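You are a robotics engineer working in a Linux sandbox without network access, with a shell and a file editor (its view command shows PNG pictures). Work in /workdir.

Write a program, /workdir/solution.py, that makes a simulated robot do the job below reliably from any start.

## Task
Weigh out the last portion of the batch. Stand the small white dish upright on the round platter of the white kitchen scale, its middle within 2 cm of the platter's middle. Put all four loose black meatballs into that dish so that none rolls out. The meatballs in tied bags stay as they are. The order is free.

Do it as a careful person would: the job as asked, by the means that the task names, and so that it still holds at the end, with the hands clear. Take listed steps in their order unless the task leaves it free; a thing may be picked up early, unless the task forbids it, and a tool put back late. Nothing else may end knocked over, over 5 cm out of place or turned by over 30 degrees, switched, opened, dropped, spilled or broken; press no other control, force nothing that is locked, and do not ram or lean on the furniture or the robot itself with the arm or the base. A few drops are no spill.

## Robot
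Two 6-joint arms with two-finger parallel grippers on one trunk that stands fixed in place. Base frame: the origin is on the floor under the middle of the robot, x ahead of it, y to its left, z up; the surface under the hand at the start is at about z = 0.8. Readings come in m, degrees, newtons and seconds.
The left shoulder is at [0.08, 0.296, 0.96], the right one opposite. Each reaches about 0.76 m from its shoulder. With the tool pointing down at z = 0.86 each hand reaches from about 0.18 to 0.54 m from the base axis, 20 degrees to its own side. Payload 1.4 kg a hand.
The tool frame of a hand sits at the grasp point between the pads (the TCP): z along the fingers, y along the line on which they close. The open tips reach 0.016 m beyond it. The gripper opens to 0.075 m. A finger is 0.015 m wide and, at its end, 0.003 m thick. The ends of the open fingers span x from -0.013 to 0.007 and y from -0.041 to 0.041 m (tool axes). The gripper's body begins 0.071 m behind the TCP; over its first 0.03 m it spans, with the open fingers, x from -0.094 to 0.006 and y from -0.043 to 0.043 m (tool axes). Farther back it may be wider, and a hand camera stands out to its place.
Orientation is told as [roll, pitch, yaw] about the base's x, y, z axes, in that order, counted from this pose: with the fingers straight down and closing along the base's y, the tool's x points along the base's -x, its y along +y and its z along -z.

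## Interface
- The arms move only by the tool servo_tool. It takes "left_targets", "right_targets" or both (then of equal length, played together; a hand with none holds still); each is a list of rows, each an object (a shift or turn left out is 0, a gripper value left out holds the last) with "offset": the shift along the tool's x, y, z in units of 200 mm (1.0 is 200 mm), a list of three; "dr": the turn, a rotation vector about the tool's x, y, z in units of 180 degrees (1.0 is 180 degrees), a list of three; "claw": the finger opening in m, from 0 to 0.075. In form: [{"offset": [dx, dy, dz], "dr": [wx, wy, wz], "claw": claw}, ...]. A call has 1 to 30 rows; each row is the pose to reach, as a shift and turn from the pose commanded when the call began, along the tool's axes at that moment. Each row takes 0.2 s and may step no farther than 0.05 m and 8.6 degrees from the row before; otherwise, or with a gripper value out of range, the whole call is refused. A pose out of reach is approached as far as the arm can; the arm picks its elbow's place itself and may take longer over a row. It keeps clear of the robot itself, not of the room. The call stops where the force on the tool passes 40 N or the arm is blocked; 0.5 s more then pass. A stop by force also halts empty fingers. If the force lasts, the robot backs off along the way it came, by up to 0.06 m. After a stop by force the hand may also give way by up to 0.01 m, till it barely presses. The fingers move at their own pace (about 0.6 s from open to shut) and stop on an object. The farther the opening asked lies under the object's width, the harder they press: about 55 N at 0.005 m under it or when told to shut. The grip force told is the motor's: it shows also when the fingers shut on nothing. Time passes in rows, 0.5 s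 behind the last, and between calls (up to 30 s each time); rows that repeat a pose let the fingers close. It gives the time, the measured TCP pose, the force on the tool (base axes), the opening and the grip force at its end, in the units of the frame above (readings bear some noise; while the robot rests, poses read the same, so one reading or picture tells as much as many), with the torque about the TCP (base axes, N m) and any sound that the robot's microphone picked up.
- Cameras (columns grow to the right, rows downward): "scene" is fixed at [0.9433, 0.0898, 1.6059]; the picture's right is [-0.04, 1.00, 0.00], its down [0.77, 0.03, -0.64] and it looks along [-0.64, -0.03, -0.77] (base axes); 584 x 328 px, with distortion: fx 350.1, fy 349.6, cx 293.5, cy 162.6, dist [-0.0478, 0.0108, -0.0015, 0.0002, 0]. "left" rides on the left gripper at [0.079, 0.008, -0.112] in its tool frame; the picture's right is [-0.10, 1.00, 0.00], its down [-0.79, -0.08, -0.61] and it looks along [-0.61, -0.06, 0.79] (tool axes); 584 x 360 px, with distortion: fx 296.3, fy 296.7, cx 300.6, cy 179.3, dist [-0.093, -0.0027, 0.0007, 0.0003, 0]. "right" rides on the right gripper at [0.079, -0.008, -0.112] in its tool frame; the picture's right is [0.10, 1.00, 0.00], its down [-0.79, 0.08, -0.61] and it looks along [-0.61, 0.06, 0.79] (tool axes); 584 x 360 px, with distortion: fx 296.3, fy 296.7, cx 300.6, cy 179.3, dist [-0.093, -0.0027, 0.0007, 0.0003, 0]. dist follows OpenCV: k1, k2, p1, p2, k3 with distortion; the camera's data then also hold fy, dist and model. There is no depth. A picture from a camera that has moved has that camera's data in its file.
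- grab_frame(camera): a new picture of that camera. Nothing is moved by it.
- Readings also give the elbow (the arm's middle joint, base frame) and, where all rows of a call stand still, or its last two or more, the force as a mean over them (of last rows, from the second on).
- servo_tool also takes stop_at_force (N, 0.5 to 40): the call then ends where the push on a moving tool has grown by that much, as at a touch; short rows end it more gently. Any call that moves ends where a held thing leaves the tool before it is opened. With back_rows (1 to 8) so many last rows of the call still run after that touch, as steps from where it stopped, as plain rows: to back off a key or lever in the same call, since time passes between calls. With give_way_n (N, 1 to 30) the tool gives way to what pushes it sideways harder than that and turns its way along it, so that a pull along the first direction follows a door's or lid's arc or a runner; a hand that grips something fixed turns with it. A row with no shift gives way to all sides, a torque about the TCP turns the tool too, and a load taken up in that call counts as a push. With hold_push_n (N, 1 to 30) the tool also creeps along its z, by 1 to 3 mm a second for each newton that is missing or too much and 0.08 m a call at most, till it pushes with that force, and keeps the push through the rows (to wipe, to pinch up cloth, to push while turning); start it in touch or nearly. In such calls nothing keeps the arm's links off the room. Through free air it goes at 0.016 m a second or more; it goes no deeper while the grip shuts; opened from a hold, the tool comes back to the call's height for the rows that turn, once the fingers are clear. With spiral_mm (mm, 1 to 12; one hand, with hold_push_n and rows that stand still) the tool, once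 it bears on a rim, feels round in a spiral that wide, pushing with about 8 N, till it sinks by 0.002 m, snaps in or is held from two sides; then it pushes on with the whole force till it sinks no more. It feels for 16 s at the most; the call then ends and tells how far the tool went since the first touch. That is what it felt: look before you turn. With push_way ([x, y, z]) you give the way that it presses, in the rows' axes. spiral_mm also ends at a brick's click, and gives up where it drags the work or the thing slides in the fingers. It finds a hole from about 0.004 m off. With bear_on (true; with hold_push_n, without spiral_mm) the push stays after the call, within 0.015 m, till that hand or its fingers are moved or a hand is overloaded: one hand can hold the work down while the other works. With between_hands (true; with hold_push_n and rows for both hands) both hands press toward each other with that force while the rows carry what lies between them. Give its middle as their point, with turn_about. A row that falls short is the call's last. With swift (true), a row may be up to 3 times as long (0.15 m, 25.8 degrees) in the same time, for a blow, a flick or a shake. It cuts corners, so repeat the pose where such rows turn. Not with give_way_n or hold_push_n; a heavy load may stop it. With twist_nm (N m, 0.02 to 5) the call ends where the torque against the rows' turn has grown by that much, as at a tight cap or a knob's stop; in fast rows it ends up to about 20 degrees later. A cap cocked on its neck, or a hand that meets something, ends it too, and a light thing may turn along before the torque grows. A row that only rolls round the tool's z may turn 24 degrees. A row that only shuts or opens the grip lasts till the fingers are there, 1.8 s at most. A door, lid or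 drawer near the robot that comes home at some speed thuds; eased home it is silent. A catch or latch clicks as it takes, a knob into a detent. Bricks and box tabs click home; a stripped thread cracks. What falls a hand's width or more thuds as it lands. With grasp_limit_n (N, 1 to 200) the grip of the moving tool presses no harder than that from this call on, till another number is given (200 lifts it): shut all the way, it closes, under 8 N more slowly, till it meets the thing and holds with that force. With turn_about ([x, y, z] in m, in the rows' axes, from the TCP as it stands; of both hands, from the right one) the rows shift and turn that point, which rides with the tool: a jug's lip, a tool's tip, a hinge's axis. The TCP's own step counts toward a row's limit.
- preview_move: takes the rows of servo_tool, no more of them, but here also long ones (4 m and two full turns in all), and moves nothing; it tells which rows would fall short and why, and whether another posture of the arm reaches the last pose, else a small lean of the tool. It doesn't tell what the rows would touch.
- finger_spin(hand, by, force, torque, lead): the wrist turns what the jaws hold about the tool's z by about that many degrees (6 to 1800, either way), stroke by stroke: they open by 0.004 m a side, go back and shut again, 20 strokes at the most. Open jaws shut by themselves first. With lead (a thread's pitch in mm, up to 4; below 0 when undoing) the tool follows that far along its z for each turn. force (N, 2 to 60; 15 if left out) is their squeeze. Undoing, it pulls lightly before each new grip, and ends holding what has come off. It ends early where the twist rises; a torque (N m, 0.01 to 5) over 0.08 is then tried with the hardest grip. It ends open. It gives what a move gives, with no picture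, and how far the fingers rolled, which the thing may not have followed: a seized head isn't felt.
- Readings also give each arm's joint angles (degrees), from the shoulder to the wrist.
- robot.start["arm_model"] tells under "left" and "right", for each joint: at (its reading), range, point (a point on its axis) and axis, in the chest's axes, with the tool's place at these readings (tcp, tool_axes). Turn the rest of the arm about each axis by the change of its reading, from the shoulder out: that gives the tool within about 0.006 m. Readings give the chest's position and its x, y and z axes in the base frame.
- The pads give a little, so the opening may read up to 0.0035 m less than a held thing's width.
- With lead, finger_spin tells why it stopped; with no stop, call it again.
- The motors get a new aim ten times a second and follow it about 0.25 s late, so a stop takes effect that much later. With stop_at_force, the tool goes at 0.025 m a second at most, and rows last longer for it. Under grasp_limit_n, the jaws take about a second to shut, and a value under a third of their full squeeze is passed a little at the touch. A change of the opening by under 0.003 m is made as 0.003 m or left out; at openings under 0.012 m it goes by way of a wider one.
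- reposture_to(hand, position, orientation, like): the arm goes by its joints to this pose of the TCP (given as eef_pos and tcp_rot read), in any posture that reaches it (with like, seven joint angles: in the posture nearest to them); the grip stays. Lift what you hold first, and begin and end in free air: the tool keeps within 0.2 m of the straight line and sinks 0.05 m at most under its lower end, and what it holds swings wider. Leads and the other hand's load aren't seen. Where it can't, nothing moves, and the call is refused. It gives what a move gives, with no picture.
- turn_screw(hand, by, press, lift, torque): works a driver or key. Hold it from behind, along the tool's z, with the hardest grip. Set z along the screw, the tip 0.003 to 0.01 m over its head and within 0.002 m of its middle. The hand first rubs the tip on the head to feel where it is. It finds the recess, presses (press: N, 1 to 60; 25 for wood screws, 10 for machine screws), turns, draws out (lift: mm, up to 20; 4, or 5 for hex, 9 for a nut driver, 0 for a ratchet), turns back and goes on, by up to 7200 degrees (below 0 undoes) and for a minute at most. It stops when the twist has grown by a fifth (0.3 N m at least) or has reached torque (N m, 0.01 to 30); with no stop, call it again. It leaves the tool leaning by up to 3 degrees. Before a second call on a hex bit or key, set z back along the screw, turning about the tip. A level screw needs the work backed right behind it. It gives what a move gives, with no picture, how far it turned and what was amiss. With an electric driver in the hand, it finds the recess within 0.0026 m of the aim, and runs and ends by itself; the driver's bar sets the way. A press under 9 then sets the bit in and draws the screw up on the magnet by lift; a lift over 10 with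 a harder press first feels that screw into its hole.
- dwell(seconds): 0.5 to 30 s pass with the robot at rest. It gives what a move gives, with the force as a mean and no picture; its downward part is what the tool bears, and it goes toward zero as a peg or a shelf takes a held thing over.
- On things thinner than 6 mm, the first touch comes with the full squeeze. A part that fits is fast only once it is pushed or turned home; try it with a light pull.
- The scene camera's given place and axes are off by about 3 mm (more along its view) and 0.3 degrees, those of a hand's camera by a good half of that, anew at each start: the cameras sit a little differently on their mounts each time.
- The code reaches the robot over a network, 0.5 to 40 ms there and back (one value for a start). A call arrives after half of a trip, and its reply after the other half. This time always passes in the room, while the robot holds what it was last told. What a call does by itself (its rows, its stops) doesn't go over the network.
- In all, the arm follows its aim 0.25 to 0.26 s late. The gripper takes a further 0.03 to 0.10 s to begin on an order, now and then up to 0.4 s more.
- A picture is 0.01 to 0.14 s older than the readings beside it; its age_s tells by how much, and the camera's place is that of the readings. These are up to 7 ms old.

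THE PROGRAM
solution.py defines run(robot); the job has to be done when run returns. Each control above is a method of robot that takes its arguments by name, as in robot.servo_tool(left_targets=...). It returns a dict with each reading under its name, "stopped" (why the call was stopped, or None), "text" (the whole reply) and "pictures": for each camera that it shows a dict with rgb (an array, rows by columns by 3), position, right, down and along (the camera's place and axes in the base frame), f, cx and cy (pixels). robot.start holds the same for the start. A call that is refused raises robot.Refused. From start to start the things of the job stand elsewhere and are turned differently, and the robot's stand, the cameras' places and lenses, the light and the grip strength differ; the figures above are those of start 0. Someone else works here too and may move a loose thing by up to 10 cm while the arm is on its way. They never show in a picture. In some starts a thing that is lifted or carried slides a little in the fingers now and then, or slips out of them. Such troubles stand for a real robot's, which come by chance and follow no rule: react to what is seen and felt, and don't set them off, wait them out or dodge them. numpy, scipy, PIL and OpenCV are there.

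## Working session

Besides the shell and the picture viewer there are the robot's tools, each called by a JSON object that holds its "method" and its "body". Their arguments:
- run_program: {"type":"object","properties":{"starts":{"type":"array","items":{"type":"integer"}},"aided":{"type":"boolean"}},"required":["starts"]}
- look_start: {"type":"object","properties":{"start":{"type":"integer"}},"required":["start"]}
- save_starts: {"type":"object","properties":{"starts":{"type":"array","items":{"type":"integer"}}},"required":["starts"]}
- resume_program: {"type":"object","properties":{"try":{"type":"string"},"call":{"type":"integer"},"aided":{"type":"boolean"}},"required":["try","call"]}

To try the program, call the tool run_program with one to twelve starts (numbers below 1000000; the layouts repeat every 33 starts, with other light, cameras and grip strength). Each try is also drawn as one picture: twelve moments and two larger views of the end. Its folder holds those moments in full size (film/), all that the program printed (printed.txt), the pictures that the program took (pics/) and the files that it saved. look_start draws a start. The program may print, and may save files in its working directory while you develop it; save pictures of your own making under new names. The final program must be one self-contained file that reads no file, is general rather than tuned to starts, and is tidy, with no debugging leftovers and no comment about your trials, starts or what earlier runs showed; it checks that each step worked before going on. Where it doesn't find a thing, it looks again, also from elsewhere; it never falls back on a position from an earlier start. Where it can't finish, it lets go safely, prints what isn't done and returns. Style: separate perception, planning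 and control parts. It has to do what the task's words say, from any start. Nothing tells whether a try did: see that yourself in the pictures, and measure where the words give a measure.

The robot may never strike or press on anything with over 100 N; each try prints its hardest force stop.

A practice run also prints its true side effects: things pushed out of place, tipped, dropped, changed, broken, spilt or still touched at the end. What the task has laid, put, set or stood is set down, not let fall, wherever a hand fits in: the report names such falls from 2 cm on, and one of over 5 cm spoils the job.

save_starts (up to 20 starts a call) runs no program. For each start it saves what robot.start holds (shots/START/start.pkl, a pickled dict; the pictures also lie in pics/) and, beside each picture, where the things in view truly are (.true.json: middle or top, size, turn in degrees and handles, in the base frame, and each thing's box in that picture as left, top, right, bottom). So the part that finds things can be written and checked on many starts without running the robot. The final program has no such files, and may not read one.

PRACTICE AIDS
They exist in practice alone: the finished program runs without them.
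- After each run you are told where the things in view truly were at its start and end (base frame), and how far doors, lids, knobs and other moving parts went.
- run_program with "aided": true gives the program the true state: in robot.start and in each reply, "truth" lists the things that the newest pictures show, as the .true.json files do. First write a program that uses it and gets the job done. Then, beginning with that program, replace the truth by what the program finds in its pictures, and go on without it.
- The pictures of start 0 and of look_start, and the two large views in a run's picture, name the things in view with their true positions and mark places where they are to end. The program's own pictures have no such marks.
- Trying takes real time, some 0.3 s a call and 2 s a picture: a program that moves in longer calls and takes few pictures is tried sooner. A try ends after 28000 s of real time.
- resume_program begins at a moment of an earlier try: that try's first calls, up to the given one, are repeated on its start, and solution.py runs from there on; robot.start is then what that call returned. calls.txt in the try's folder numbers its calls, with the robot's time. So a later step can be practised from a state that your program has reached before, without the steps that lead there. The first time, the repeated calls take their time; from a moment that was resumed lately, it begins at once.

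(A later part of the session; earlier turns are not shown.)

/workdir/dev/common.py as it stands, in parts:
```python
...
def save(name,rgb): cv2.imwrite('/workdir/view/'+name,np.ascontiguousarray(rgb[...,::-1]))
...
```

{"method": "run_program", "body": {"starts": [1003,1004,1005,1006,1007,1008,1009,1010,1011,1012,1013,1014], "aided": false}}

```text
start 1003: the program ran to its end; ended at 286 s after 227 calls; force stops 0; side effects: none; picture: runs/107_start1003/film.png
truly, at the start (base frame, m): dip dish middle [0.361, 0.075, 0.815], turned -7.0 degrees; scale platter middle [0.465, -0.08, 0.834], turned -90.0 degrees; black meatball middle [0.546, 0.17, 0.814], turned -14.0 degrees; black meatball middle [0.575, 0.115, 0.814], turned -173.0 degrees; black meatball middle [0.539, 0.229, 0.814], turned 145.0 degrees; black meatball middle [0.588, 0.226, 0.815], turned -56.0 degrees; power key middle [0.349, -0.092, 0.828], slid to -0.0 (shut 0.0, open 0.001); tare key middle [0.349, -0.114, 0.828], slid to -0.0 (shut 0.0, open 0.001); light key middle [0.349, -0.136, 0.828], slid to -0.0 (shut 0.0, open 0.001); kitchen scale middle [0.43, -0.08, 0.816], turned -90.0 degrees; steel tray middle [0.659, 0.18, 0.825], turned -93.0 degrees
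truly, at the end (base frame, m): dip dish middle [0.464, -0.082, 0.853], turned 51.0 degrees; scale platter middle [0.465, -0.08, 0.834], turned -90.0 degrees; black meatball middle [0.445, -0.084, 0.859], turned 51.0 degrees; black meatball middle [0.476, -0.079, 0.858], turned -159.0 degrees; black meatball middle [0.462, -0.103, 0.86], turned 66.0 degrees; black meatball middle [0.46, -0.06, 0.86], turned -149.0 degrees; power key middle [0.349, -0.092, 0.828], slid to -0.0 (shut 0.0, open 0.001); kitchen scale middle [0.43, -0.08, 0.816], turned -90.0 degrees; light key middle [0.349, -0.136, 0.828], slid to -0.0 (shut 0.0, open 0.001); tare key middle [0.349, -0.114, 0.828], slid to -0.0 (shut 0.0, open 0.001); zip bag of flour middle [0.543, -0.53, 0.828], turned -76.0 degrees; zip bag of flour middle [0.551, -0.536, 0.82], turned -83.0 degrees; steel tray middle [0.659, 0.18, 0.824], turned -93.0 degrees; zip bag of flour middle [0.559, -0.542, 0.812], turned -93.0 degrees; zip bag of flour middle [0.567, -0.546, 0.804], turned -86.0 degrees; pack of plastic bags middle [0.669, -0.413, 0.811], turned -92.0 degrees
truly, parts that move: power key slides from 0 (shut) to 1 (open) mm: -0 at the start, -0 to -0 on the way, -0 at the end; tare key slides from 0 (shut) to 1 (open) mm: -0 at the start, -0 to -0 on the way, -0 at the end; light key slides from 0 (shut) to 1 (open) mm: -0 at the start, -0 to -0 on the way, -0 at the end
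Done: the dish stands on the platter with all the meatballs in it.

start 1004: the program ran to its end; ended at 288 s after 226 calls; force stops 0; side effects: none; picture: runs/107_start1004/film.png
truly, at the start (base frame, m): dip dish middle [0.383, 0.105, 0.815], turned 90.0 degrees; scale platter middle [0.465, -0.03, 0.834], turned -90.0 degrees; black meatball middle [0.546, 0.22, 0.814], turned -14.0 degrees; black meatball middle [0.575, 0.165, 0.814], turned -173.0 degrees; black meatball middle [0.539, 0.279, 0.814], turned 145.0 degrees; black meatball middle [0.588, 0.276, 0.815], turned -56.0 degrees; light key middle [0.349, -0.086, 0.828], slid to -0.0 (shut 0.0, open 0.001); zip bag of flour middle [0.543, -0.48, 0.828], turned -76.0 degrees; tare key middle [0.349, -0.064, 0.828], slid to -0.0 (shut 0.0, open 0.001); zip bag of flour middle [0.551, -0.486, 0.82], turned -83.0 degrees; zip bag of flour middle [0.559, -0.492, 0.812], turned -93.0 degrees; power key middle [0.349, -0.042, 0.828], slid to -0.0 (shut 0.0, open 0.001); zip bag of flour middle [0.567, -0.496, 0.804], turned -86.0 degrees; kitchen scale middle [0.43, -0.03, 0.816], turned -90.0 degrees; tied meatball bag middle [0.662, -0.217, 0.839], turned -90.0 degrees; pack of plastic bags middle [0.669, -0.363, 0.811], turned -92.0 degrees
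truly, at the end (base frame, m): dip dish middle [0.466, -0.033, 0.853], turned 119.0 degrees; scale platter middle [0.465, -0.03, 0.834], turned -90.0 degrees; black meatball middle [0.46, -0.051, 0.859], turned -125.0 degrees; black meatball middle [0.487, -0.039, 0.859], turned -122.0 degrees; black meatball middle [0.477, -0.016, 0.859], turned 36.0 degrees; black meatball middle [0.45, -0.026, 0.859], turned -51.0 degrees; power key middle [0.349, -0.042, 0.828], slid to -0.0 (shut 0.0, open 0.001); kitchen scale middle [0.43, -0.03, 0.816], turned -90.0 degrees; tare key middle [0.349, -0.064, 0.828], slid to -0.0 (shut 0.0, open 0.001); light key middle [0.349, -0.086, 0.828], slid to -0.0 (shut 0.0, open 0.001); zip bag of flour middle [0.543, -0.48, 0.828], turned -76.0 degrees; zip bag of flour middle [0.551, -0.486, 0.82], turned -83.0 degrees; zip bag of flour middle [0.559, -0.492, 0.812], turned -93.0 degrees; zip bag of flour middle [0.567, -0.496, 0.804], turned -86.0 degrees; steel tray middle [0.659, 0.23, 0.824], turned -93.0 degrees; pack of plastic bags middle [0.669, -0.363, 0.811], turned -92.0 degrees
truly, parts that move: light key slides from 0 (shut) to 1 (open) mm: -0 at the start, -0 to -0 on the way, -0 at the end; tare key slides from 0 (shut) to 1 (open) mm: -0 at the start, -0 to -0 on the way, -0 at the end; power key slides from 0 (shut) to 1 (open) mm: -0 at the start, -0 to -0 on the way, -0 at the end
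Done: the dish stands on the platter with all the meatballs in it.

start 1005: the program ran to its end; ended at 314 s after 237 calls; force stops 0; side effects: none; picture: runs/107_start1005/film.png
truly, at the start (base frame, m): dip dish middle [0.322, 0.118, 0.815], turned -98.0 degrees; scale platter middle [0.515, -0.08, 0.834], turned -90.0 degrees; black meatball middle [0.596, 0.17, 0.814], turned -14.0 degrees; black meatball middle [0.625, 0.115, 0.814], turned -173.0 degrees; black meatball middle [0.589, 0.229, 0.814], turned 145.0 degrees; black meatball middle [0.638, 0.226, 0.815], turned -56.0 degrees; power key middle [0.399, -0.092, 0.828], slid to -0.0 (shut 0.0, open 0.001); tare key middle [0.399, -0.114, 0.828], slid to -0.0 (shut 0.0, open 0.001); light key middle [0.399, -0.136, 0.828], slid to -0.0 (shut 0.0, open 0.001); kitchen scale middle [0.48, -0.08, 0.816], turned -90.0 degrees
truly, at the end (base frame, m): dip dish middle [0.516, -0.08, 0.853], turned -30.0 degrees; scale platter middle [0.516, -0.081, 0.834], turned -90.0 degrees; black meatball middle [0.501, -0.095, 0.859], turned -126.0 degrees; black meatball middle [0.522, -0.066, 0.858], turned 112.0 degrees; black meatball middle [0.528, -0.094, 0.859], turned 115.0 degrees; black meatball middle [0.498, -0.069, 0.86], turned -48.0 degrees; power key middle [0.399, -0.092, 0.828], slid to -0.0 (shut 0.0, open 0.001); kitchen scale middle [0.48, -0.08, 0.816], turned -90.0 degrees; tare key middle [0.399, -0.114, 0.828], slid to -0.0 (shut 0.0, open 0.001); light key middle [0.399, -0.136, 0.828], slid to -0.0 (shut 0.0, open 0.001); zip bag of flour middle [0.593, -0.53, 0.828], turned -76.0 degrees; zip bag of flour middle [0.601, -0.536, 0.82], turned -83.0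 degrees; steel tray middle [0.709, 0.18, 0.824], turned -93.0 degrees; zip bag of flour middle [0.609, -0.542, 0.812], turned -93.0 degrees; zip bag of flour middle [0.617, -0.546, 0.804], turned -86.0 degrees
truly, parts that move: power key slides from 0 (shut) to 1 (open) mm: -0 at the start, -0 to -0 on the way, -0 at the end; tare key slides from 0 (shut) to 1 (open) mm: -0 at the start, -0 to -0 on the way, -0 at the end; light key slides from 0 (shut) to 1 (open) mm: -0 at the start, -0 to -0 on the way, -0 at the end
Setback: something is in the way of the fingers at the ball.
Done: the dish stands on the platter with all the meatballs in it.

start 1006: the program ran to its end; ended at 266 s after 199 calls; force stops 0; side effects: none; picture: runs/107_start1006/film.png
truly, at the start (base frame, m): dip dish middle [0.426, 0.128, 0.815], turned -103.0 degrees; scale platter middle [0.465, -0.08, 0.834], turned -90.0 degrees; black meatball middle [0.546, 0.17, 0.814], turned -14.0 degrees; black meatball middle [0.575, 0.115, 0.814], turned -173.0 degrees; black meatball middle [0.539, 0.229, 0.814], turned 145.0 degrees; black meatball middle [0.588, 0.226, 0.815], turned -56.0 degrees; light key middle [0.349, -0.136, 0.828], slid to -0.0 (shut 0.0, open 0.001); tare key middle [0.349, -0.114, 0.828], slid to -0.0 (shut 0.0, open 0.001); power key middle [0.349, -0.092, 0.828], slid to -0.0 (shut 0.0, open 0.001); kitchen scale middle [0.43, -0.08, 0.816], turned -90.0 degrees; tied meatball bag middle [0.662, -0.267, 0.839], turned -90.0 degrees; zip bag of flour middle [0.543, -0.53, 0.828], turned -76.0 degrees; zip bag of flour middle [0.551, -0.536, 0.82], turned -83.0 degrees; zip bag of flour middle [0.559, -0.542, 0.812], turned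 -93.0 degrees; pack of plastic bags middle [0.669, -0.413, 0.811], turned -92.0 degrees; zip bag of flour middle [0.567, -0.546, 0.804], turned -86.0 degrees
truly, at the end (base frame, m): dip dish middle [0.468, -0.086, 0.853], turned 167.0 degrees; scale platter middle [0.465, -0.08, 0.834], turned -90.0 degrees; black meatball middle [0.455, -0.099, 0.859], turned 30.0 degrees; black meatball middle [0.479, -0.103, 0.86], turned -121.0 degrees; black meatball middle [0.451, -0.073, 0.86], turned 174.0 degrees; black meatball middle [0.478, -0.067, 0.859], turned -99.0 degrees; power key middle [0.349, -0.092, 0.828], slid to -0.0 (shut 0.0, open 0.001); kitchen scale middle [0.43, -0.08, 0.816], turned -90.0 degrees; light key middle [0.349, -0.136, 0.828], slid to -0.0 (shut 0.0, open 0.001); tare key middle [0.349, -0.114, 0.828], slid to -0.0 (shut 0.0, open 0.001); zip bag of flour middle [0.543, -0.53, 0.828], turned -76.0 degrees; zip bag of flour middle [0.551, -0.536, 0.82], turned -83.0 degrees; steel tray middle [0.659, 0.18, 0.824], turned -93.0 degrees; zip bag of flour middle [0.559, -0.542, 0.812], turned -93.0 degrees; zip bag of flour middle [0.567, -0.546, 0.804], turned -86.0 degrees; pack of plastic bags middle [0.669, -0.413, 0.811], turned -92.0 degrees
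truly, parts that move: light key slides from 0 (shut) to 1 (open) mm: -0 at the start, -0 to -0 on the way, -0 at the end; tare key slides from 0 (shut) to 1 (open) mm: -0 at the start, -0 to -0 on the way, -0 at the end; power key slides from 0 (shut) to 1 (open) mm: -0 at the start, -0 to -0 on the way, -0 at the end
Done: the dish stands on the platter with all the meatballs in it.

start 1007: the program ran to its end; ended at 283 s after 223 calls; force stops 0; side effects: none; picture: runs/107_start1007/film.png
truly, at the start (base frame, m): dip dish middle [0.39, 0.253, 0.815], turned -49.0 degrees; scale platter middle [0.465, -0.08, 0.834], turned -90.0 degrees; black meatball middle [0.546, 0.17, 0.814], turned -14.0 degrees; black meatball middle [0.575, 0.115, 0.814], turned -173.0 degrees; black meatball middle [0.539, 0.229, 0.814], turned 145.0 degrees; black meatball middle [0.588, 0.226, 0.815], turned -56.0 degrees; light key middle [0.349, -0.136, 0.828], slid to -0.0 (shut 0.0, open 0.001); tare key middle [0.349, -0.114, 0.828], slid to -0.0 (shut 0.0, open 0.001); power key middle [0.349, -0.092, 0.828], slid to -0.0 (shut 0.0, open 0.001); kitchen scale middle [0.43, -0.08, 0.816], turned -90.0 degrees; zip bag of flour middle [0.543, -0.53, 0.828], turned -76.0 degrees; tied meatball bag middle [0.662, -0.267, 0.839], turned -90.0 degrees; zip bag of flour middle [0.551, -0.536, 0.82], turned -83.0 degrees; zip bag of flour middle [0.559, -0.542, 0.812], turned -93.0 degrees; pack of plastic bags middle [0.669, -0.413, 0.811], turned -92.0 degrees; zip bag of flour middle [0.567, -0.546, 0.804], turned -86.0 degrees
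truly, at the end (base frame, m): dip dish middle [0.464, -0.086, 0.853], turned -150.0 degrees; scale platter middle [0.465, -0.08, 0.834], turned -90.0 degrees; black meatball middle [0.458, -0.105, 0.859], turned -136.0 degrees; black meatball middle [0.471, -0.08, 0.857], turned -125.0 degrees; black meatball middle [0.464, -0.06, 0.871], turned 53.0 degrees; black meatball middle [0.443, -0.082, 0.859], turned -62.0 degrees; power key middle [0.349, -0.092, 0.828], slid to -0.0 (shut 0.0, open 0.001); kitchen scale middle [0.43, -0.08, 0.816], turned -90.0 degrees; light key middle [0.349, -0.136, 0.828], slid to -0.0 (shut 0.0, open 0.001); tare key middle [0.349, -0.114, 0.828], slid to -0.0 (shut 0.0, open 0.001); zip bag of flour middle [0.543, -0.53, 0.828], turned -76.0 degrees; zip bag of flour middle [0.551, -0.536, 0.82], turned -83.0 degrees; steel tray middle [0.659, 0.18, 0.824], turned -93.0 degrees; zip bag of flour middle [0.559, -0.542, 0.812], turned -93.0 degrees; pack of plastic bags middle [0.669, -0.413, 0.811], turned -92.0 degrees
truly, parts that move: light key slides from 0 (shut) to 1 (open) mm: -0 at the start, -0 to -0 on the way, -0 at the end; tare key slides from 0 (shut) to 1 (open) mm: -0 at the start, -0 to -0 on the way, -0 at the end; power key slides from 0 (shut) to 1 (open) mm: -0 at the start, -0 to -0 on the way, -0 at the end
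Done: the dish stands on the platter with all the meatballs in it.

start 1008: the program ran to its end; ended at 281 s after 215 calls; force stops 0; side effects: none; picture: runs/107_start1008/film.png
truly, at the start (base frame, m): dip dish middle [0.354, 0.196, 0.815], turned -33.0 degrees; scale platter middle [0.515, -0.08, 0.834], turned -90.0 degrees; black meatball middle [0.596, 0.17, 0.814], turned -14.0 degrees; black meatball middle [0.625, 0.115, 0.814], turned -173.0 degrees; black meatball middle [0.589, 0.229, 0.814], turned 145.0 degrees; black meatball middle [0.638, 0.226, 0.815], turned -56.0 degrees; light key middle [0.399, -0.136, 0.828], slid to -0.0 (shut 0.0, open 0.001); tare key middle [0.399, -0.114, 0.828], slid to -0.0 (shut 0.0, open 0.001); power key middle [0.399, -0.092, 0.828], slid to -0.0 (shut 0.0, open 0.001); kitchen scale middle [0.48, -0.08, 0.816], turned -90.0 degrees; zip bag of flour middle [0.593, -0.53, 0.828], turned -76.0 degrees; zip bag of flour middle [0.601, -0.536, 0.82], turned -83.0 degrees; tied meatball bag middle [0.712, -0.267, 0.839], turned -90.0 degrees; zip bag of flour middle [0.609, -0.542, 0.812], turned -93.0 degrees; zip bag of flour middle [0.617, -0.546, 0.804], turned -86.0 degrees; pack of plastic bags middle [0.719, -0.413, 0.811], turned -92.0 degrees
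truly, at the end (base frame, m): dip dish middle [0.516, -0.083, 0.853], turned -134.0 degrees; scale platter middle [0.515, -0.08, 0.834], turned -90.0 degrees; black meatball middle [0.504, -0.097, 0.86], turned 35.0 degrees; black meatball middle [0.53, -0.094, 0.859], turned -122.0 degrees; black meatball middle [0.529, -0.068, 0.859], turned 165.0 degrees; black meatball middle [0.503, -0.07, 0.859], turned -97.0 degrees; power key middle [0.399, -0.092, 0.828], slid to -0.0 (shut 0.0, open 0.001); tare key middle [0.399, -0.114, 0.828], slid to -0.0 (shut 0.0, open 0.001); kitchen scale middle [0.48, -0.08, 0.816], turned -90.0 degrees; light key middle [0.399, -0.136, 0.828], slid to -0.0 (shut 0.0, open 0.001); zip bag of flour middle [0.593, -0.53, 0.828], turned -76.0 degrees; zip bag of flour middle [0.601, -0.536, 0.82], turned -83.0 degrees; steel tray middle [0.709, 0.18, 0.824], turned -93.0 degrees; zip bag of flour middle [0.609, -0.542, 0.812], turned -93.0 degrees; zip bag of flour middle [0.617, -0.546, 0.804], turned -86.0 degrees
truly, parts that move: light key slides from 0 (shut) to 1 (open) mm: -0 at the start, -0 to -0 on the way, -0 at the end; tare key slides from 0 (shut) to 1 (open) mm: -0 at the start, -0 to -0 on the way, -0 at the end; power key slides from 0 (shut) to 1 (open) mm: -0 at the start, -0 to -0 on the way, -0 at the end
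Done: the dish stands on the platter with all the meatballs in it.

start 1009: the program ran to its end; ended at 275 s after 210 calls; force stops 0; side effects: none; picture: runs/107_start1009/film.png
truly, at the start (base frame, m): dip dish middle [0.33, 0.088, 0.815], turned -37.0 degrees; scale platter middle [0.515, -0.08, 0.834], turned -90.0 degrees; black meatball middle [0.596, 0.17, 0.814], turned -14.0 degrees; black meatball middle [0.625, 0.115, 0.814], turned -173.0 degrees; black meatball middle [0.589, 0.229, 0.814], turned 145.0 degrees; black meatball middle [0.638, 0.226, 0.815], turned -56.0 degrees; light key middle [0.399, -0.136, 0.828], slid to -0.0 (shut 0.0, open 0.001); tare key middle [0.399, -0.114, 0.828], slid to -0.0 (shut 0.0, open 0.001); power key middle [0.399, -0.092, 0.828], slid to -0.0 (shut 0.0, open 0.001); kitchen scale middle [0.48, -0.08, 0.816], turned -90.0 degrees; zip bag of flour middle [0.593, -0.53, 0.828], turned -76.0 degrees; zip bag of flour middle [0.601, -0.536, 0.82], turned -83.0 degrees; tied meatball bag middle [0.712, -0.267, 0.839], turned -90.0 degrees; zip bag of flour middle [0.609, -0.542, 0.812], turned -93.0 degrees; zip bag of flour middle [0.617, -0.546, 0.804], turned -86.0 degrees; pack of plastic bags middle [0.719, -0.413, 0.811], turned -92.0 degrees
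truly, at the end (base frame, m): dip dish middle [0.52, -0.081, 0.853], turned 60.0 degrees; scale platter middle [0.515, -0.08, 0.834], turned -90.0 degrees; black meatball middle [0.511, -0.097, 0.859], turned 77.0 degrees; black meatball middle [0.539, -0.09, 0.859], turned -140.0 degrees; black meatball middle [0.525, -0.071, 0.858], turned -167.0 degrees; black meatball middle [0.499, -0.074, 0.86], turned -108.0 degrees; power key middle [0.399, -0.092, 0.828], slid to -0.0 (shut 0.0, open 0.001); kitchen scale middle [0.48, -0.08, 0.816], turned -90.0 degrees; tare key middle [0.399, -0.114, 0.828], slid to -0.0 (shut 0.0, open 0.001); light key middle [0.399, -0.136, 0.828], slid to -0.0 (shut 0.0, open 0.001); zip bag of flour middle [0.593, -0.53, 0.828], turned -76.0 degrees; zip bag of flour middle [0.601, -0.536, 0.82], turned -83.0 degrees; steel tray middle [0.709, 0.18, 0.824], turned -93.0 degrees; zip bag of flour middle [0.609, -0.542, 0.812], turned -93.0 degrees; zip bag of flour middle [0.617, -0.546, 0.804], turned -86.0 degrees
truly, parts that move: light key slides from 0 (shut) to 1 (open) mm: -0 at the start, -0 to -0 on the way, -0 at the end; tare key slides from 0 (shut) to 1 (open) mm: -0 at the start, -0 to -0 on the way, -0 at the end; power key slides from 0 (shut) to 1 (open) mm: -0 at the start, -0 to -0 on the way, -0 at the end
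Done: the dish stands on the platter with all the meatballs in it.

start 1010: the program ran to its end; ended at 310 s after 231 calls; force stops 0; side effects: none; picture: runs/107_start1010/film.png
truly, at the start (base frame, m): dip dish middle [0.432, 0.148, 0.815], turned 145.0 degrees; scale platter middle [0.515, -0.08, 0.834], turned -90.0 degrees; black meatball middle [0.596, 0.17, 0.814], turned -14.0 degrees; black meatball middle [0.625, 0.115, 0.814], turned -173.0 degrees; black meatball middle [0.589, 0.229, 0.814], turned 145.0 degrees; black meatball middle [0.638, 0.226, 0.815], turned -56.0 degrees; light key middle [0.399, -0.136, 0.828], slid to -0.0 (shut 0.0, open 0.001); tare key middle [0.399, -0.114, 0.828], slid to -0.0 (shut 0.0, open 0.001); power key middle [0.399, -0.092, 0.828], slid to -0.0 (shut 0.0, open 0.001); kitchen scale middle [0.48, -0.08, 0.816], turned -90.0 degrees; zip bag of flour middle [0.593, -0.53, 0.828], turned -76.0 degrees; zip bag of flour middle [0.601, -0.536, 0.82], turned -83.0 degrees; tied meatball bag middle [0.712, -0.267, 0.839], turned -90.0 degrees; zip bag of flour middle [0.609, -0.542, 0.812], turned -93.0 degrees; zip bag of flour middle [0.617, -0.546, 0.804], turned -86.0 degrees; pack of plastic bags middle [0.719, -0.413, 0.811], turned -92.0 degrees
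truly, at the end (base frame, m): dip dish middle [0.515, -0.085, 0.853], turned 37.0 degrees; scale platter middle [0.515, -0.08, 0.834], turned -90.0 degrees; black meatball middle [0.503, -0.102, 0.859], turned -129.0 degrees; black meatball middle [0.533, -0.096, 0.859], turned -124.0 degrees; black meatball middle [0.53, -0.07, 0.859], turned -177.0 degrees; black meatball middle [0.502, -0.076, 0.859], turned -70.0 degrees; power key middle [0.399, -0.092, 0.828], slid to -0.0 (shut 0.0, open 0.001); tare key middle [0.399, -0.114, 0.828], slid to -0.0 (shut 0.0, open 0.001); kitchen scale middle [0.48, -0.08, 0.816], turned -90.0 degrees; light key middle [0.399, -0.136, 0.828], slid to -0.0 (shut 0.0, open 0.001); zip bag of flour middle [0.593, -0.53, 0.828], turned -76.0 degrees; zip bag of flour middle [0.601, -0.536, 0.82], turned -83.0 degrees; zip bag of flour middle [0.609, -0.542, 0.812], turned -93.0 degrees; steel tray middle [0.709, 0.18, 0.824], turned -93.0 degrees; zip bag of flour middle [0.617, -0.546, 0.804], turned -86.0 degrees
truly, parts that move: light key slides from 0 (shut) to 1 (open) mm: -0 at the start, -0 to -0 on the way, -0 at the end; tare key slides from 0 (shut) to 1 (open) mm: -0 at the start, -0 to -0 on the way, -0 at the end; power key slides from 0 (shut) to 1 (open) mm: -0 at the start, -0 to -0 on the way, -0 at the end
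Setback: the dish is not where it was.
Done: the dish stands on the platter with all the meatballs in it.

start 1011: the program ran to its end; ended at 280 s after 222 calls; force stops 0; side effects: none; picture: runs/107_start1011/film.png
truly, at the start (base frame, m): dip dish middle [0.41, 0.15, 0.815], turned 68.0 degrees; scale platter middle [0.465, -0.08, 0.834], turned -90.0 degrees; black meatball middle [0.546, 0.17, 0.814], turned -14.0 degrees; black meatball middle [0.575, 0.115, 0.814], turned -173.0 degrees; black meatball middle [0.539, 0.229, 0.814], turned 145.0 degrees; black meatball middle [0.588, 0.226, 0.815], turned -56.0 degrees; light key middle [0.349, -0.136, 0.828], slid to -0.0 (shut 0.0, open 0.001); tare key middle [0.349, -0.114, 0.828], slid to -0.0 (shut 0.0, open 0.001); power key middle [0.349, -0.092, 0.828], slid to -0.0 (shut 0.0, open 0.001); kitchen scale middle [0.43, -0.08, 0.816], turned -90.0 degrees; tied meatball bag middle [0.662, -0.267, 0.839], turned -90.0 degrees; zip bag of flour middle [0.543, -0.53, 0.828], turned -76.0 degrees; zip bag of flour middle [0.551, -0.536, 0.82], turned -83.0 degrees; zip bag of flour middle [0.559, -0.542, 0.812], turned -93.0 degrees; pack of plastic bags middle [0.669, -0.413, 0.811], turned -92.0 degrees; zip bag of flour middle [0.567, -0.546, 0.804], turned -86.0 degrees
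truly, at the end (base frame, m): dip dish middle [0.47, -0.085, 0.853], turned -5.0 degrees; scale platter middle [0.466, -0.08, 0.834], turned -90.0 degrees; black meatball middle [0.461, -0.102, 0.86], turned 24.0 degrees; black meatball middle [0.489, -0.095, 0.859], turned -135.0 degrees; black meatball middle [0.484, -0.071, 0.859], turned -162.0 degrees; black meatball middle [0.457, -0.07, 0.859], turned -92.0 degrees; power key middle [0.349, -0.092, 0.828], slid to -0.0 (shut 0.0, open 0.001); kitchen scale middle [0.43, -0.08, 0.816], turned -90.0 degrees; tare key middle [0.349, -0.114, 0.828], slid to -0.0 (shut 0.0, open 0.001); light key middle [0.349, -0.136, 0.828], slid to -0.0 (shut 0.0, open 0.001); zip bag of flour middle [0.543, -0.53, 0.828], turned -76.0 degrees; zip bag of flour middle [0.551, -0.536, 0.82], turned -83.0 degrees; steel tray middle [0.659, 0.18, 0.824], turned -93.0 degrees; zip bag of flour middle [0.559, -0.542, 0.812], turned -93.0 degrees; zip bag of flour middle [0.567, -0.546, 0.804], turned -86.0 degrees; pack of plastic bags middle [0.669, -0.413, 0.811], turned -92.0 degrees
truly, parts that move: light key slides from 0 (shut) to 1 (open) mm: -0 at the start, -0 to -0 on the way, -0 at the end; tare key slides from 0 (shut) to 1 (open) mm: -0 at the start, -0 to -0 on the way, -0 at the end; power key slides from 0 (shut) to 1 (open) mm: -0 at the start, -0 to -0 on the way, -0 at the end
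Done: the dish stands on the platter with all the meatballs in it.

start 1012: the program ran to its end; ended at 318 s after 247 calls; force stops 0; side effects: none; picture: runs/107_start1012/film.png
truly, at the start (base frame, m): dip dish middle [0.351, 0.189, 0.815], turned 18.0 degrees; scale platter middle [0.465, -0.08, 0.834], turned -90.0 degrees; black meatball middle [0.546, 0.17, 0.814], turned -14.0 degrees; black meatball middle [0.575, 0.115, 0.814], turned -173.0 degrees; black meatball middle [0.539, 0.229, 0.814], turned 145.0 degrees; black meatball middle [0.588, 0.226, 0.815], turned -56.0 degrees; light key middle [0.349, -0.136, 0.828], slid to -0.0 (shut 0.0, open 0.001); tare key middle [0.349, -0.114, 0.828], slid to -0.0 (shut 0.0, open 0.001); power key middle [0.349, -0.092, 0.828], slid to -0.0 (shut 0.0, open 0.001); kitchen scale middle [0.43, -0.08, 0.816], turned -90.0 degrees; tied meatball bag middle [0.662, -0.267, 0.839], turned -90.0 degrees; zip bag of flour middle [0.543, -0.53, 0.828], turned -76.0 degrees; zip bag of flour middle [0.551, -0.536, 0.82], turned -83.0 degrees; zip bag of flour middle [0.559, -0.542, 0.812], turned -93.0 degrees; pack of plastic bags middle [0.669, -0.413, 0.811], turned -92.0 degrees; zip bag of flour middle [0.567, -0.546, 0.804], turned -86.0 degrees
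truly, at the end (base frame, m): dip dish middle [0.468, -0.086, 0.853], turned -135.0 degrees; scale platter middle [0.465, -0.08, 0.834], turned -90.0 degrees; black meatball middle [0.456, -0.1, 0.859], turned -118.0 degrees; black meatball middle [0.482, -0.097, 0.859], turned -121.0 degrees; black meatball middle [0.483, -0.071, 0.86], turned 27.0 degrees; black meatball middle [0.45, -0.074, 0.86], turned -61.0 degrees; power key middle [0.349, -0.092, 0.828], slid to -0.0 (shut 0.0, open 0.001); kitchen scale middle [0.43, -0.08, 0.816], turned -90.0 degrees; light key middle [0.349, -0.136, 0.828], slid to -0.0 (shut 0.0, open 0.001); tare key middle [0.349, -0.114, 0.828], slid to -0.0 (shut 0.0, open 0.001); zip bag of flour middle [0.543, -0.53, 0.828], turned -76.0 degrees; zip bag of flour middle [0.551, -0.536, 0.82], turned -83.0 degrees; steel tray middle [0.659, 0.18, 0.824], turned -93.0 degrees; zip bag of flour middle [0.559, -0.542, 0.812], turned -93.0 degrees; zip bag of flour middle [0.567, -0.546, 0.804], turned -86.0 degrees; pack of plastic bags middle [0.669, -0.413, 0.811], turned -92.0 degrees
truly, parts that move: light key slides from 0 (shut) to 1 (open) mm: -0 at the start, -0 to -0 on the way, -0 at the end; tare key slides from 0 (shut) to 1 (open) mm: -0 at the start, -0 to -0 on the way, -0 at the end; power key slides from 0 (shut) to 1 (open) mm: -0 at the start, -0 to -0 on the way, -0 at the end
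Setback: stopped in row 14 (left hand): the held thing left the tool; the commanded pose is now the measured one.
Setback: the dish is not where it was.
Done: the dish stands on the platter with all the meatballs in it.

start 1013: the program ran to its end; ended at 284 s after 221 calls; force stops 0; side effects: none; picture: runs/107_start1013/film.png
truly, at the start (base frame, m): dip dish middle [0.334, 0.161, 0.815], turned 60.0 degrees; scale platter middle [0.465, -0.08, 0.834], turned -90.0 degrees; black meatball middle [0.546, 0.17, 0.814], turned -14.0 degrees; black meatball middle [0.575, 0.115, 0.814], turned -173.0 degrees; black meatball middle [0.539, 0.229, 0.814], turned 145.0 degrees; black meatball middle [0.588, 0.226, 0.815], turned -56.0 degrees; light key middle [0.349, -0.136, 0.828], slid to -0.0 (shut 0.0, open 0.001); tare key middle [0.349, -0.114, 0.828], slid to -0.0 (shut 0.0, open 0.001); power key middle [0.349, -0.092, 0.828], slid to -0.0 (shut 0.0, open 0.001); kitchen scale middle [0.43, -0.08, 0.816], turned -90.0 degrees; tied meatball bag middle [0.662, -0.267, 0.839], turned -90.0 degrees; zip bag of flour middle [0.543, -0.53, 0.828], turned -76.0 degrees; zip bag of flour middle [0.551, -0.536, 0.82], turned -83.0 degrees; zip bag of flour middle [0.559, -0.542, 0.812], turned -93.0 degrees; pack of plastic bags middle [0.669, -0.413, 0.811], turned -92.0 degrees; zip bag of flour middle [0.567, -0.546, 0.804], turned -86.0 degrees
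truly, at the end (base frame, m): dip dish middle [0.468, -0.082, 0.853], turned 105.0 degrees; scale platter middle [0.465, -0.08, 0.834], turned -90.0 degrees; black meatball middle [0.452, -0.091, 0.859], turned 5.0 degrees; black meatball middle [0.479, -0.095, 0.859], turned -147.0 degrees; black meatball middle [0.484, -0.067, 0.859], turned 157.0 degrees; black meatball middle [0.458, -0.065, 0.859], turned -126.0 degrees; power key middle [0.349, -0.092, 0.828], slid to -0.0 (shut 0.0, open 0.001); light key middle [0.349, -0.136, 0.828], slid to -0.0 (shut 0.0, open 0.001); kitchen scale middle [0.43, -0.08, 0.816], turned -90.0 degrees; tare key middle [0.349, -0.114, 0.828], slid to -0.0 (shut 0.0, open 0.001); zip bag of flour middle [0.543, -0.53, 0.828], turned -76.0 degrees; zip bag of flour middle [0.551, -0.536, 0.82], turned -83.0 degrees; steel tray middle [0.659, 0.18, 0.824], turned -93.0 degrees; zip bag of flour middle [0.559, -0.542, 0.812], turned -93.0 degrees; zip bag of flour middle [0.567, -0.546, 0.804], turned -86.0 degrees; pack of plastic bags middle [0.669, -0.413, 0.811], turned -92.0 degrees
truly, parts that move: light key slides from 0 (shut) to 1 (open) mm: -0 at the start, -0 to -0 on the way, -0 at the end; tare key slides from 0 (shut) to 1 (open) mm: -0 at the start, -0 to -0 on the way, -0 at the end; power key slides from 0 (shut) to 1 (open) mm: -0 at the start, -0 to -0 on the way, -0 at the end
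Done: the dish stands on the platter with all the meatballs in it.

start 1014: the program ran to its end; ended at 294 s after 237 calls; force stops 0; side effects: none; picture: runs/107_start1014/film.png
truly, at the start (base frame, m): dip dish middle [0.353, 0.19, 0.815], turned 47.0 degrees; scale platter middle [0.465, -0.08, 0.834], turned -90.0 degrees; black meatball middle [0.546, 0.17, 0.814], turned -14.0 degrees; black meatball middle [0.575, 0.115, 0.814], turned -173.0 degrees; black meatball middle [0.539, 0.229, 0.814], turned 145.0 degrees; black meatball middle [0.588, 0.226, 0.815], turned -56.0 degrees; light key middle [0.349, -0.136, 0.828], slid to -0.0 (shut 0.0, open 0.001); tare key middle [0.349, -0.114, 0.828], slid to -0.0 (shut 0.0, open 0.001); power key middle [0.349, -0.092, 0.828], slid to -0.0 (shut 0.0, open 0.001); kitchen scale middle [0.43, -0.08, 0.816], turned -90.0 degrees; tied meatball bag middle [0.662, -0.267, 0.839], turned -90.0 degrees; zip bag of flour middle [0.543, -0.53, 0.828], turned -76.0 degrees; zip bag of flour middle [0.551, -0.536, 0.82], turned -83.0 degrees; zip bag of flour middle [0.559, -0.542, 0.812], turned -93.0 degrees; pack of plastic bags middle [0.669, -0.413, 0.811], turned -92.0 degrees; zip bag of flour middle [0.567, -0.546, 0.804], turned -86.0 degrees
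truly, at the end (base frame, m): dip dish middle [0.47, -0.086, 0.853], turned -44.0 degrees; scale platter middle [0.465, -0.08, 0.834], turned -90.0 degrees; black meatball middle [0.461, -0.104, 0.861], turned 47.0 degrees; black meatball middle [0.487, -0.099, 0.859], turned -133.0 degrees; black meatball middle [0.48, -0.076, 0.858], turned 175.0 degrees; black meatball middle [0.454, -0.078, 0.859], turned -99.0 degrees; power key middle [0.349, -0.092, 0.828], slid to -0.0 (shut 0.0, open 0.001); kitchen scale middle [0.43, -0.08, 0.816], turned -90.0 degrees; light key middle [0.349, -0.136, 0.828], slid to -0.0 (shut 0.0, open 0.001); tare key middle [0.349, -0.114, 0.828], slid to -0.0 (shut 0.0, open 0.001); zip bag of flour middle [0.543, -0.53, 0.828], turned -76.0 degrees; zip bag of flour middle [0.551, -0.536, 0.82], turned -83.0 degrees; zip bag of flour middle [0.559, -0.542, 0.812], turned -93.0 degrees; steel tray middle [0.659, 0.18, 0.824], turned -93.0 degrees; zip bag of flour middle [0.567, -0.546, 0.804], turned -86.0 degrees; pack of plastic bags middle [0.669, -0.413, 0.811], turned -92.0 degrees
truly, parts that move: light key slides from 0 (shut) to 1 (open) mm: -0 at the start, -0 to -0 on the way, -0 at the end; tare key slides from 0 (shut) to 1 (open) mm: -0 at the start, -0 to -0 on the way, -0 at the end; power key slides from 0 (shut) to 1 (open) mm: -0 at the start, -0 to -0 on the way, -0 at the end
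Done: the dish stands on the platter with all the meatballs in it.
```

```bash
cd /workdir; md5sum solution.py; wc -l solution.py; ls runs | tail -15; cat runs/107_start1012/printed.txt; cat runs/107_start1012/calls.txt | head -60
```

```text
e8cc8bf24cb38a5888dc7d6acad1cdab  solution.py
1477 solution.py
106_start109
106_start110
106_start111
107_start1003
107_start1004
107_start1005
107_start1006
107_start1007
107_start1008
107_start1009
107_start1010
107_start1011
107_start1012
107_start1013
107_start1014
Setback: stopped in row 14 (left hand): the held thing left the tool; the commanded pose is now the measured one.
Setback: the dish is not where it was.
Done: the dish stands on the platter with all the meatballs in it.
1 2.8 s servo_tool
2 4.7 s servo_tool
3 4.8 s grab_frame
4 6.1 s grab_frame
5 7.8 s servo_tool
6 9.6 s servo_tool
7 9.6 s grab_frame
8 11.1 s servo_tool
9 12.8 s servo_tool
10 12.9 s grab_frame
11 14.5 s servo_tool
12 15.6 s servo_tool
13 17.9 s servo_tool
14 19.1 s dwell
15 20.6 s servo_tool
16 20.7 s grab_frame
17 24.7 s servo_tool
18 25.7 s servo_tool
19 26.6 s servo_tool
20 29.2 s servo_tool
21 30.3 s servo_tool
22 30.4 s grab_frame
23 30.9 s grab_frame
24 32.7 s servo_tool
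25 34.8 s servo_tool
26 34.9 s grab_frame
27 36.3 s servo_tool
28 38.0 s servo_tool
29 38.1 s grab_frame
30 38.7 s grab_frame
31 40.3 s servo_tool
32 42.5 s servo_tool
33 43.4 s servo_tool
34 43.4 s grab_frame
35 44.1 s grab_frame
36 46.2 s servo_tool
37 48.1 s servo_tool
38 48.2 s grab_frame
39 49.5 s servo_tool
40 51.5 s servo_tool
41 51.5 s grab_frame
42 53.1 s servo_tool
43 54.3 s servo_tool
44 56.5 s servo_tool
45 57.8 s dwell
46 59.3 s servo_tool
47 59.4 s grab_frame
48 63.8 s servo_tool
49 63.8 s grab_frame
50 65.4 s servo_tool
51 66.7 s servo_tool
52 67.7 s servo_tool
53 68.9 s servo_tool
54 70.3 s servo_tool
55 71.2 s servo_tool
56 72.8 s servo_tool
57 76.3 s servo_tool
58 77.5 s servo_tool
59 77.5 s grab_frame
60 77.9 s grab_frame
```

View /workdir/runs/107_start1007/film.png

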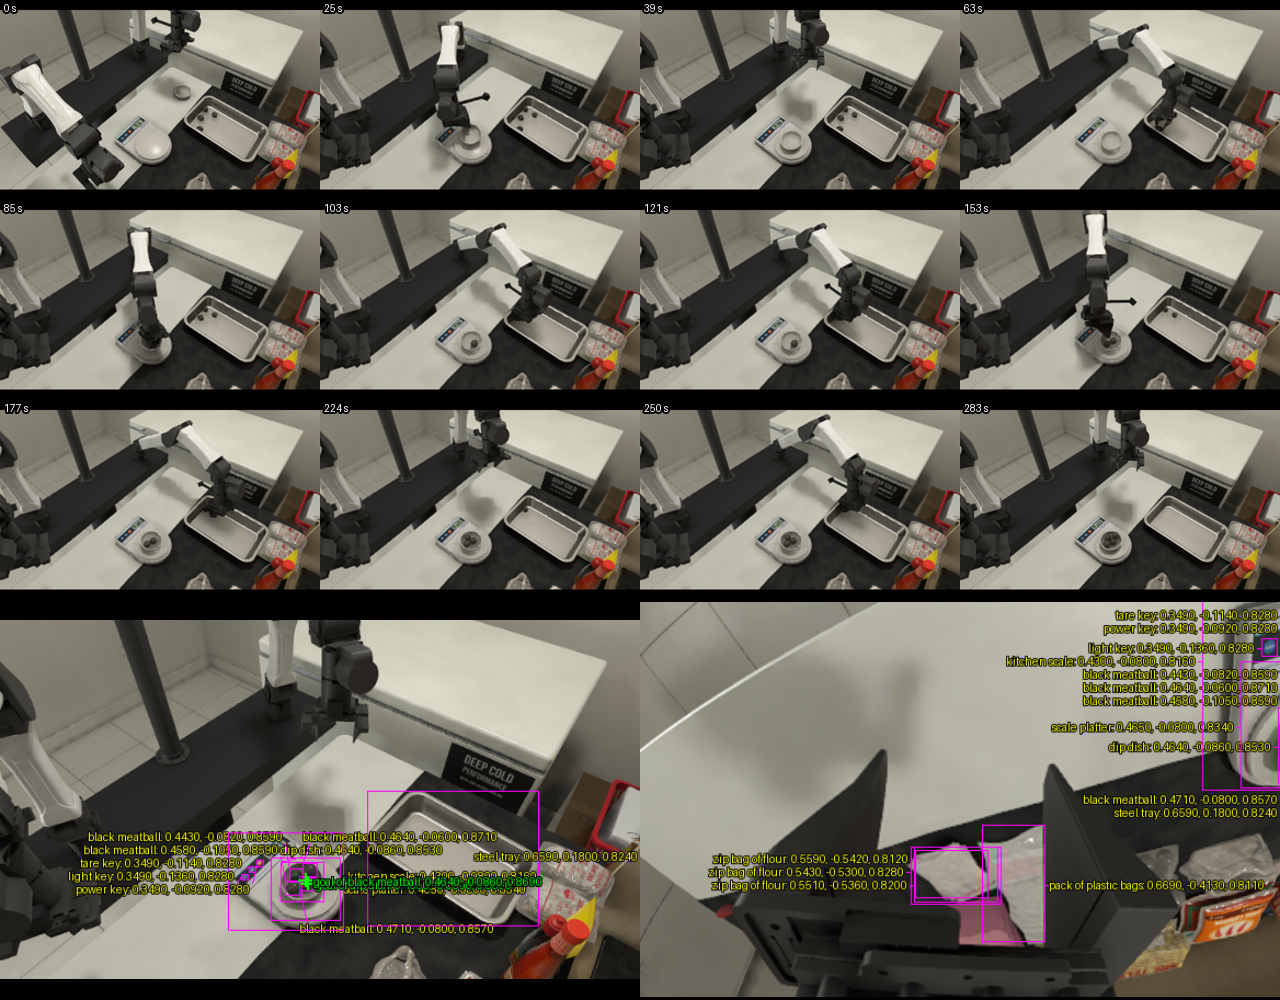

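View /workdir/runs/107_start1012/film.png

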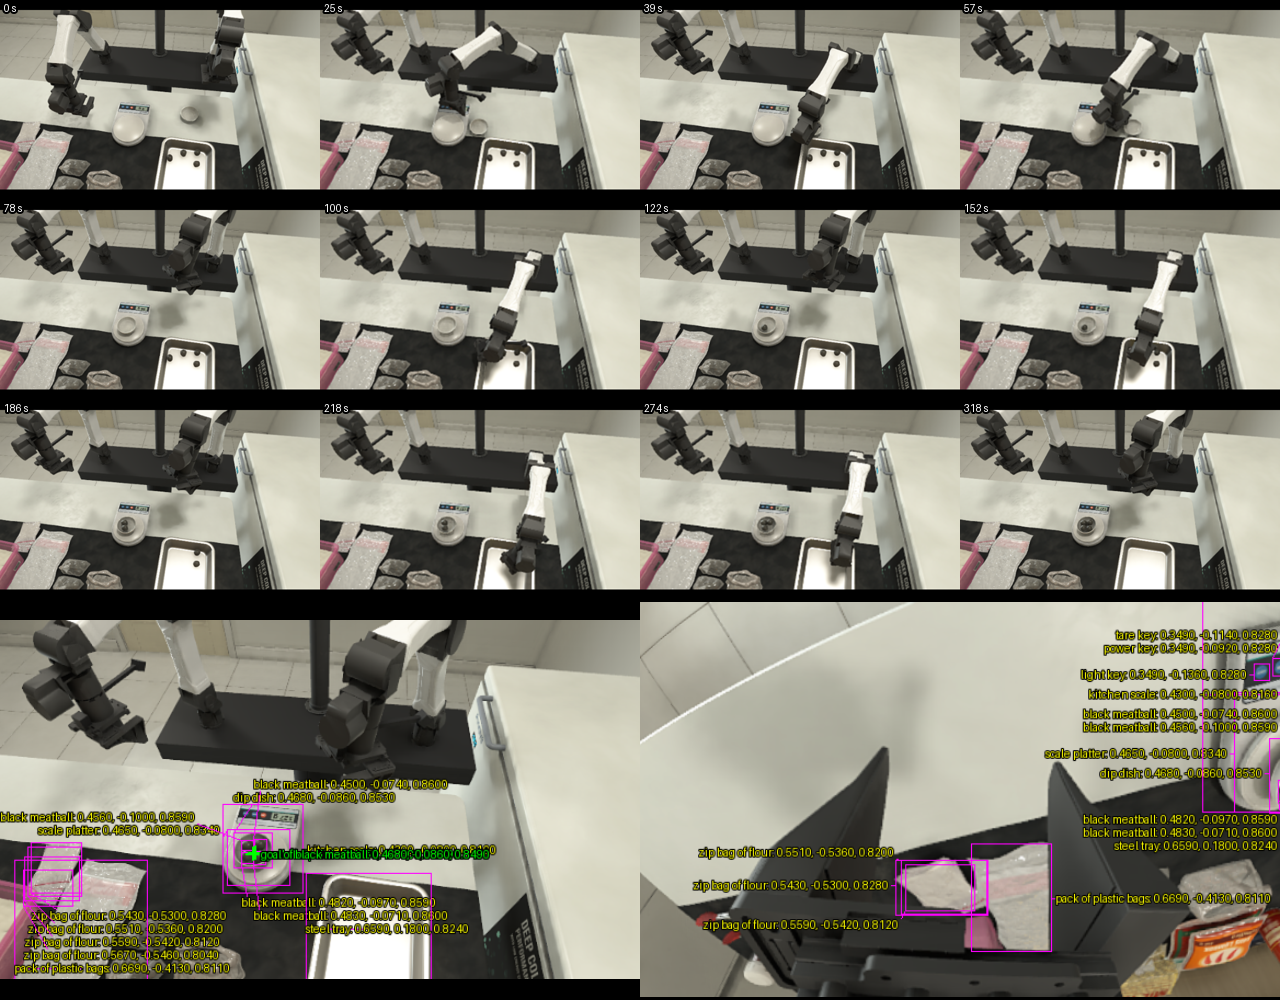

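```bash
cd /workdir; ls runs/107_start1007/pics | tail -8; ls runs/107_start1007/film | tail -5; python3 - <<'E'
import glob
from PIL import Image
fs=sorted(glob.glob('runs/107_start1007/pics/*_left.png'))[-2:]
ss=sorted(glob.glob('runs/107_start1007/pics/*_scene.png'))[-1:]
print(fs,ss)
ims=[Image.open(f).convert('RGB') for f in fs+ss]
W=Image.new('RGB',(1168,720))
W.paste(ims[0],(0,0));W.paste(ims[1],(584,0))
W.paste(ims[2].crop((220,200,366,290)).resize((584,360),Image.LANCZOS),(0,360))
W.save('/tmp/end1007.png')
E
```

```text
241_left.json
241_left.png
243_left.json
243_left.png
254_scene.json
254_scene.png
255_left.json
255_left.png
07_153s.png
08_177s.png
09_224s.png
10_250s.png
11_283s.png
['runs/107_start1007/pics/243_left.png', 'runs/107_start1007/pics/255_left.png'] ['runs/107_start1007/pics/254_scene.png']
```

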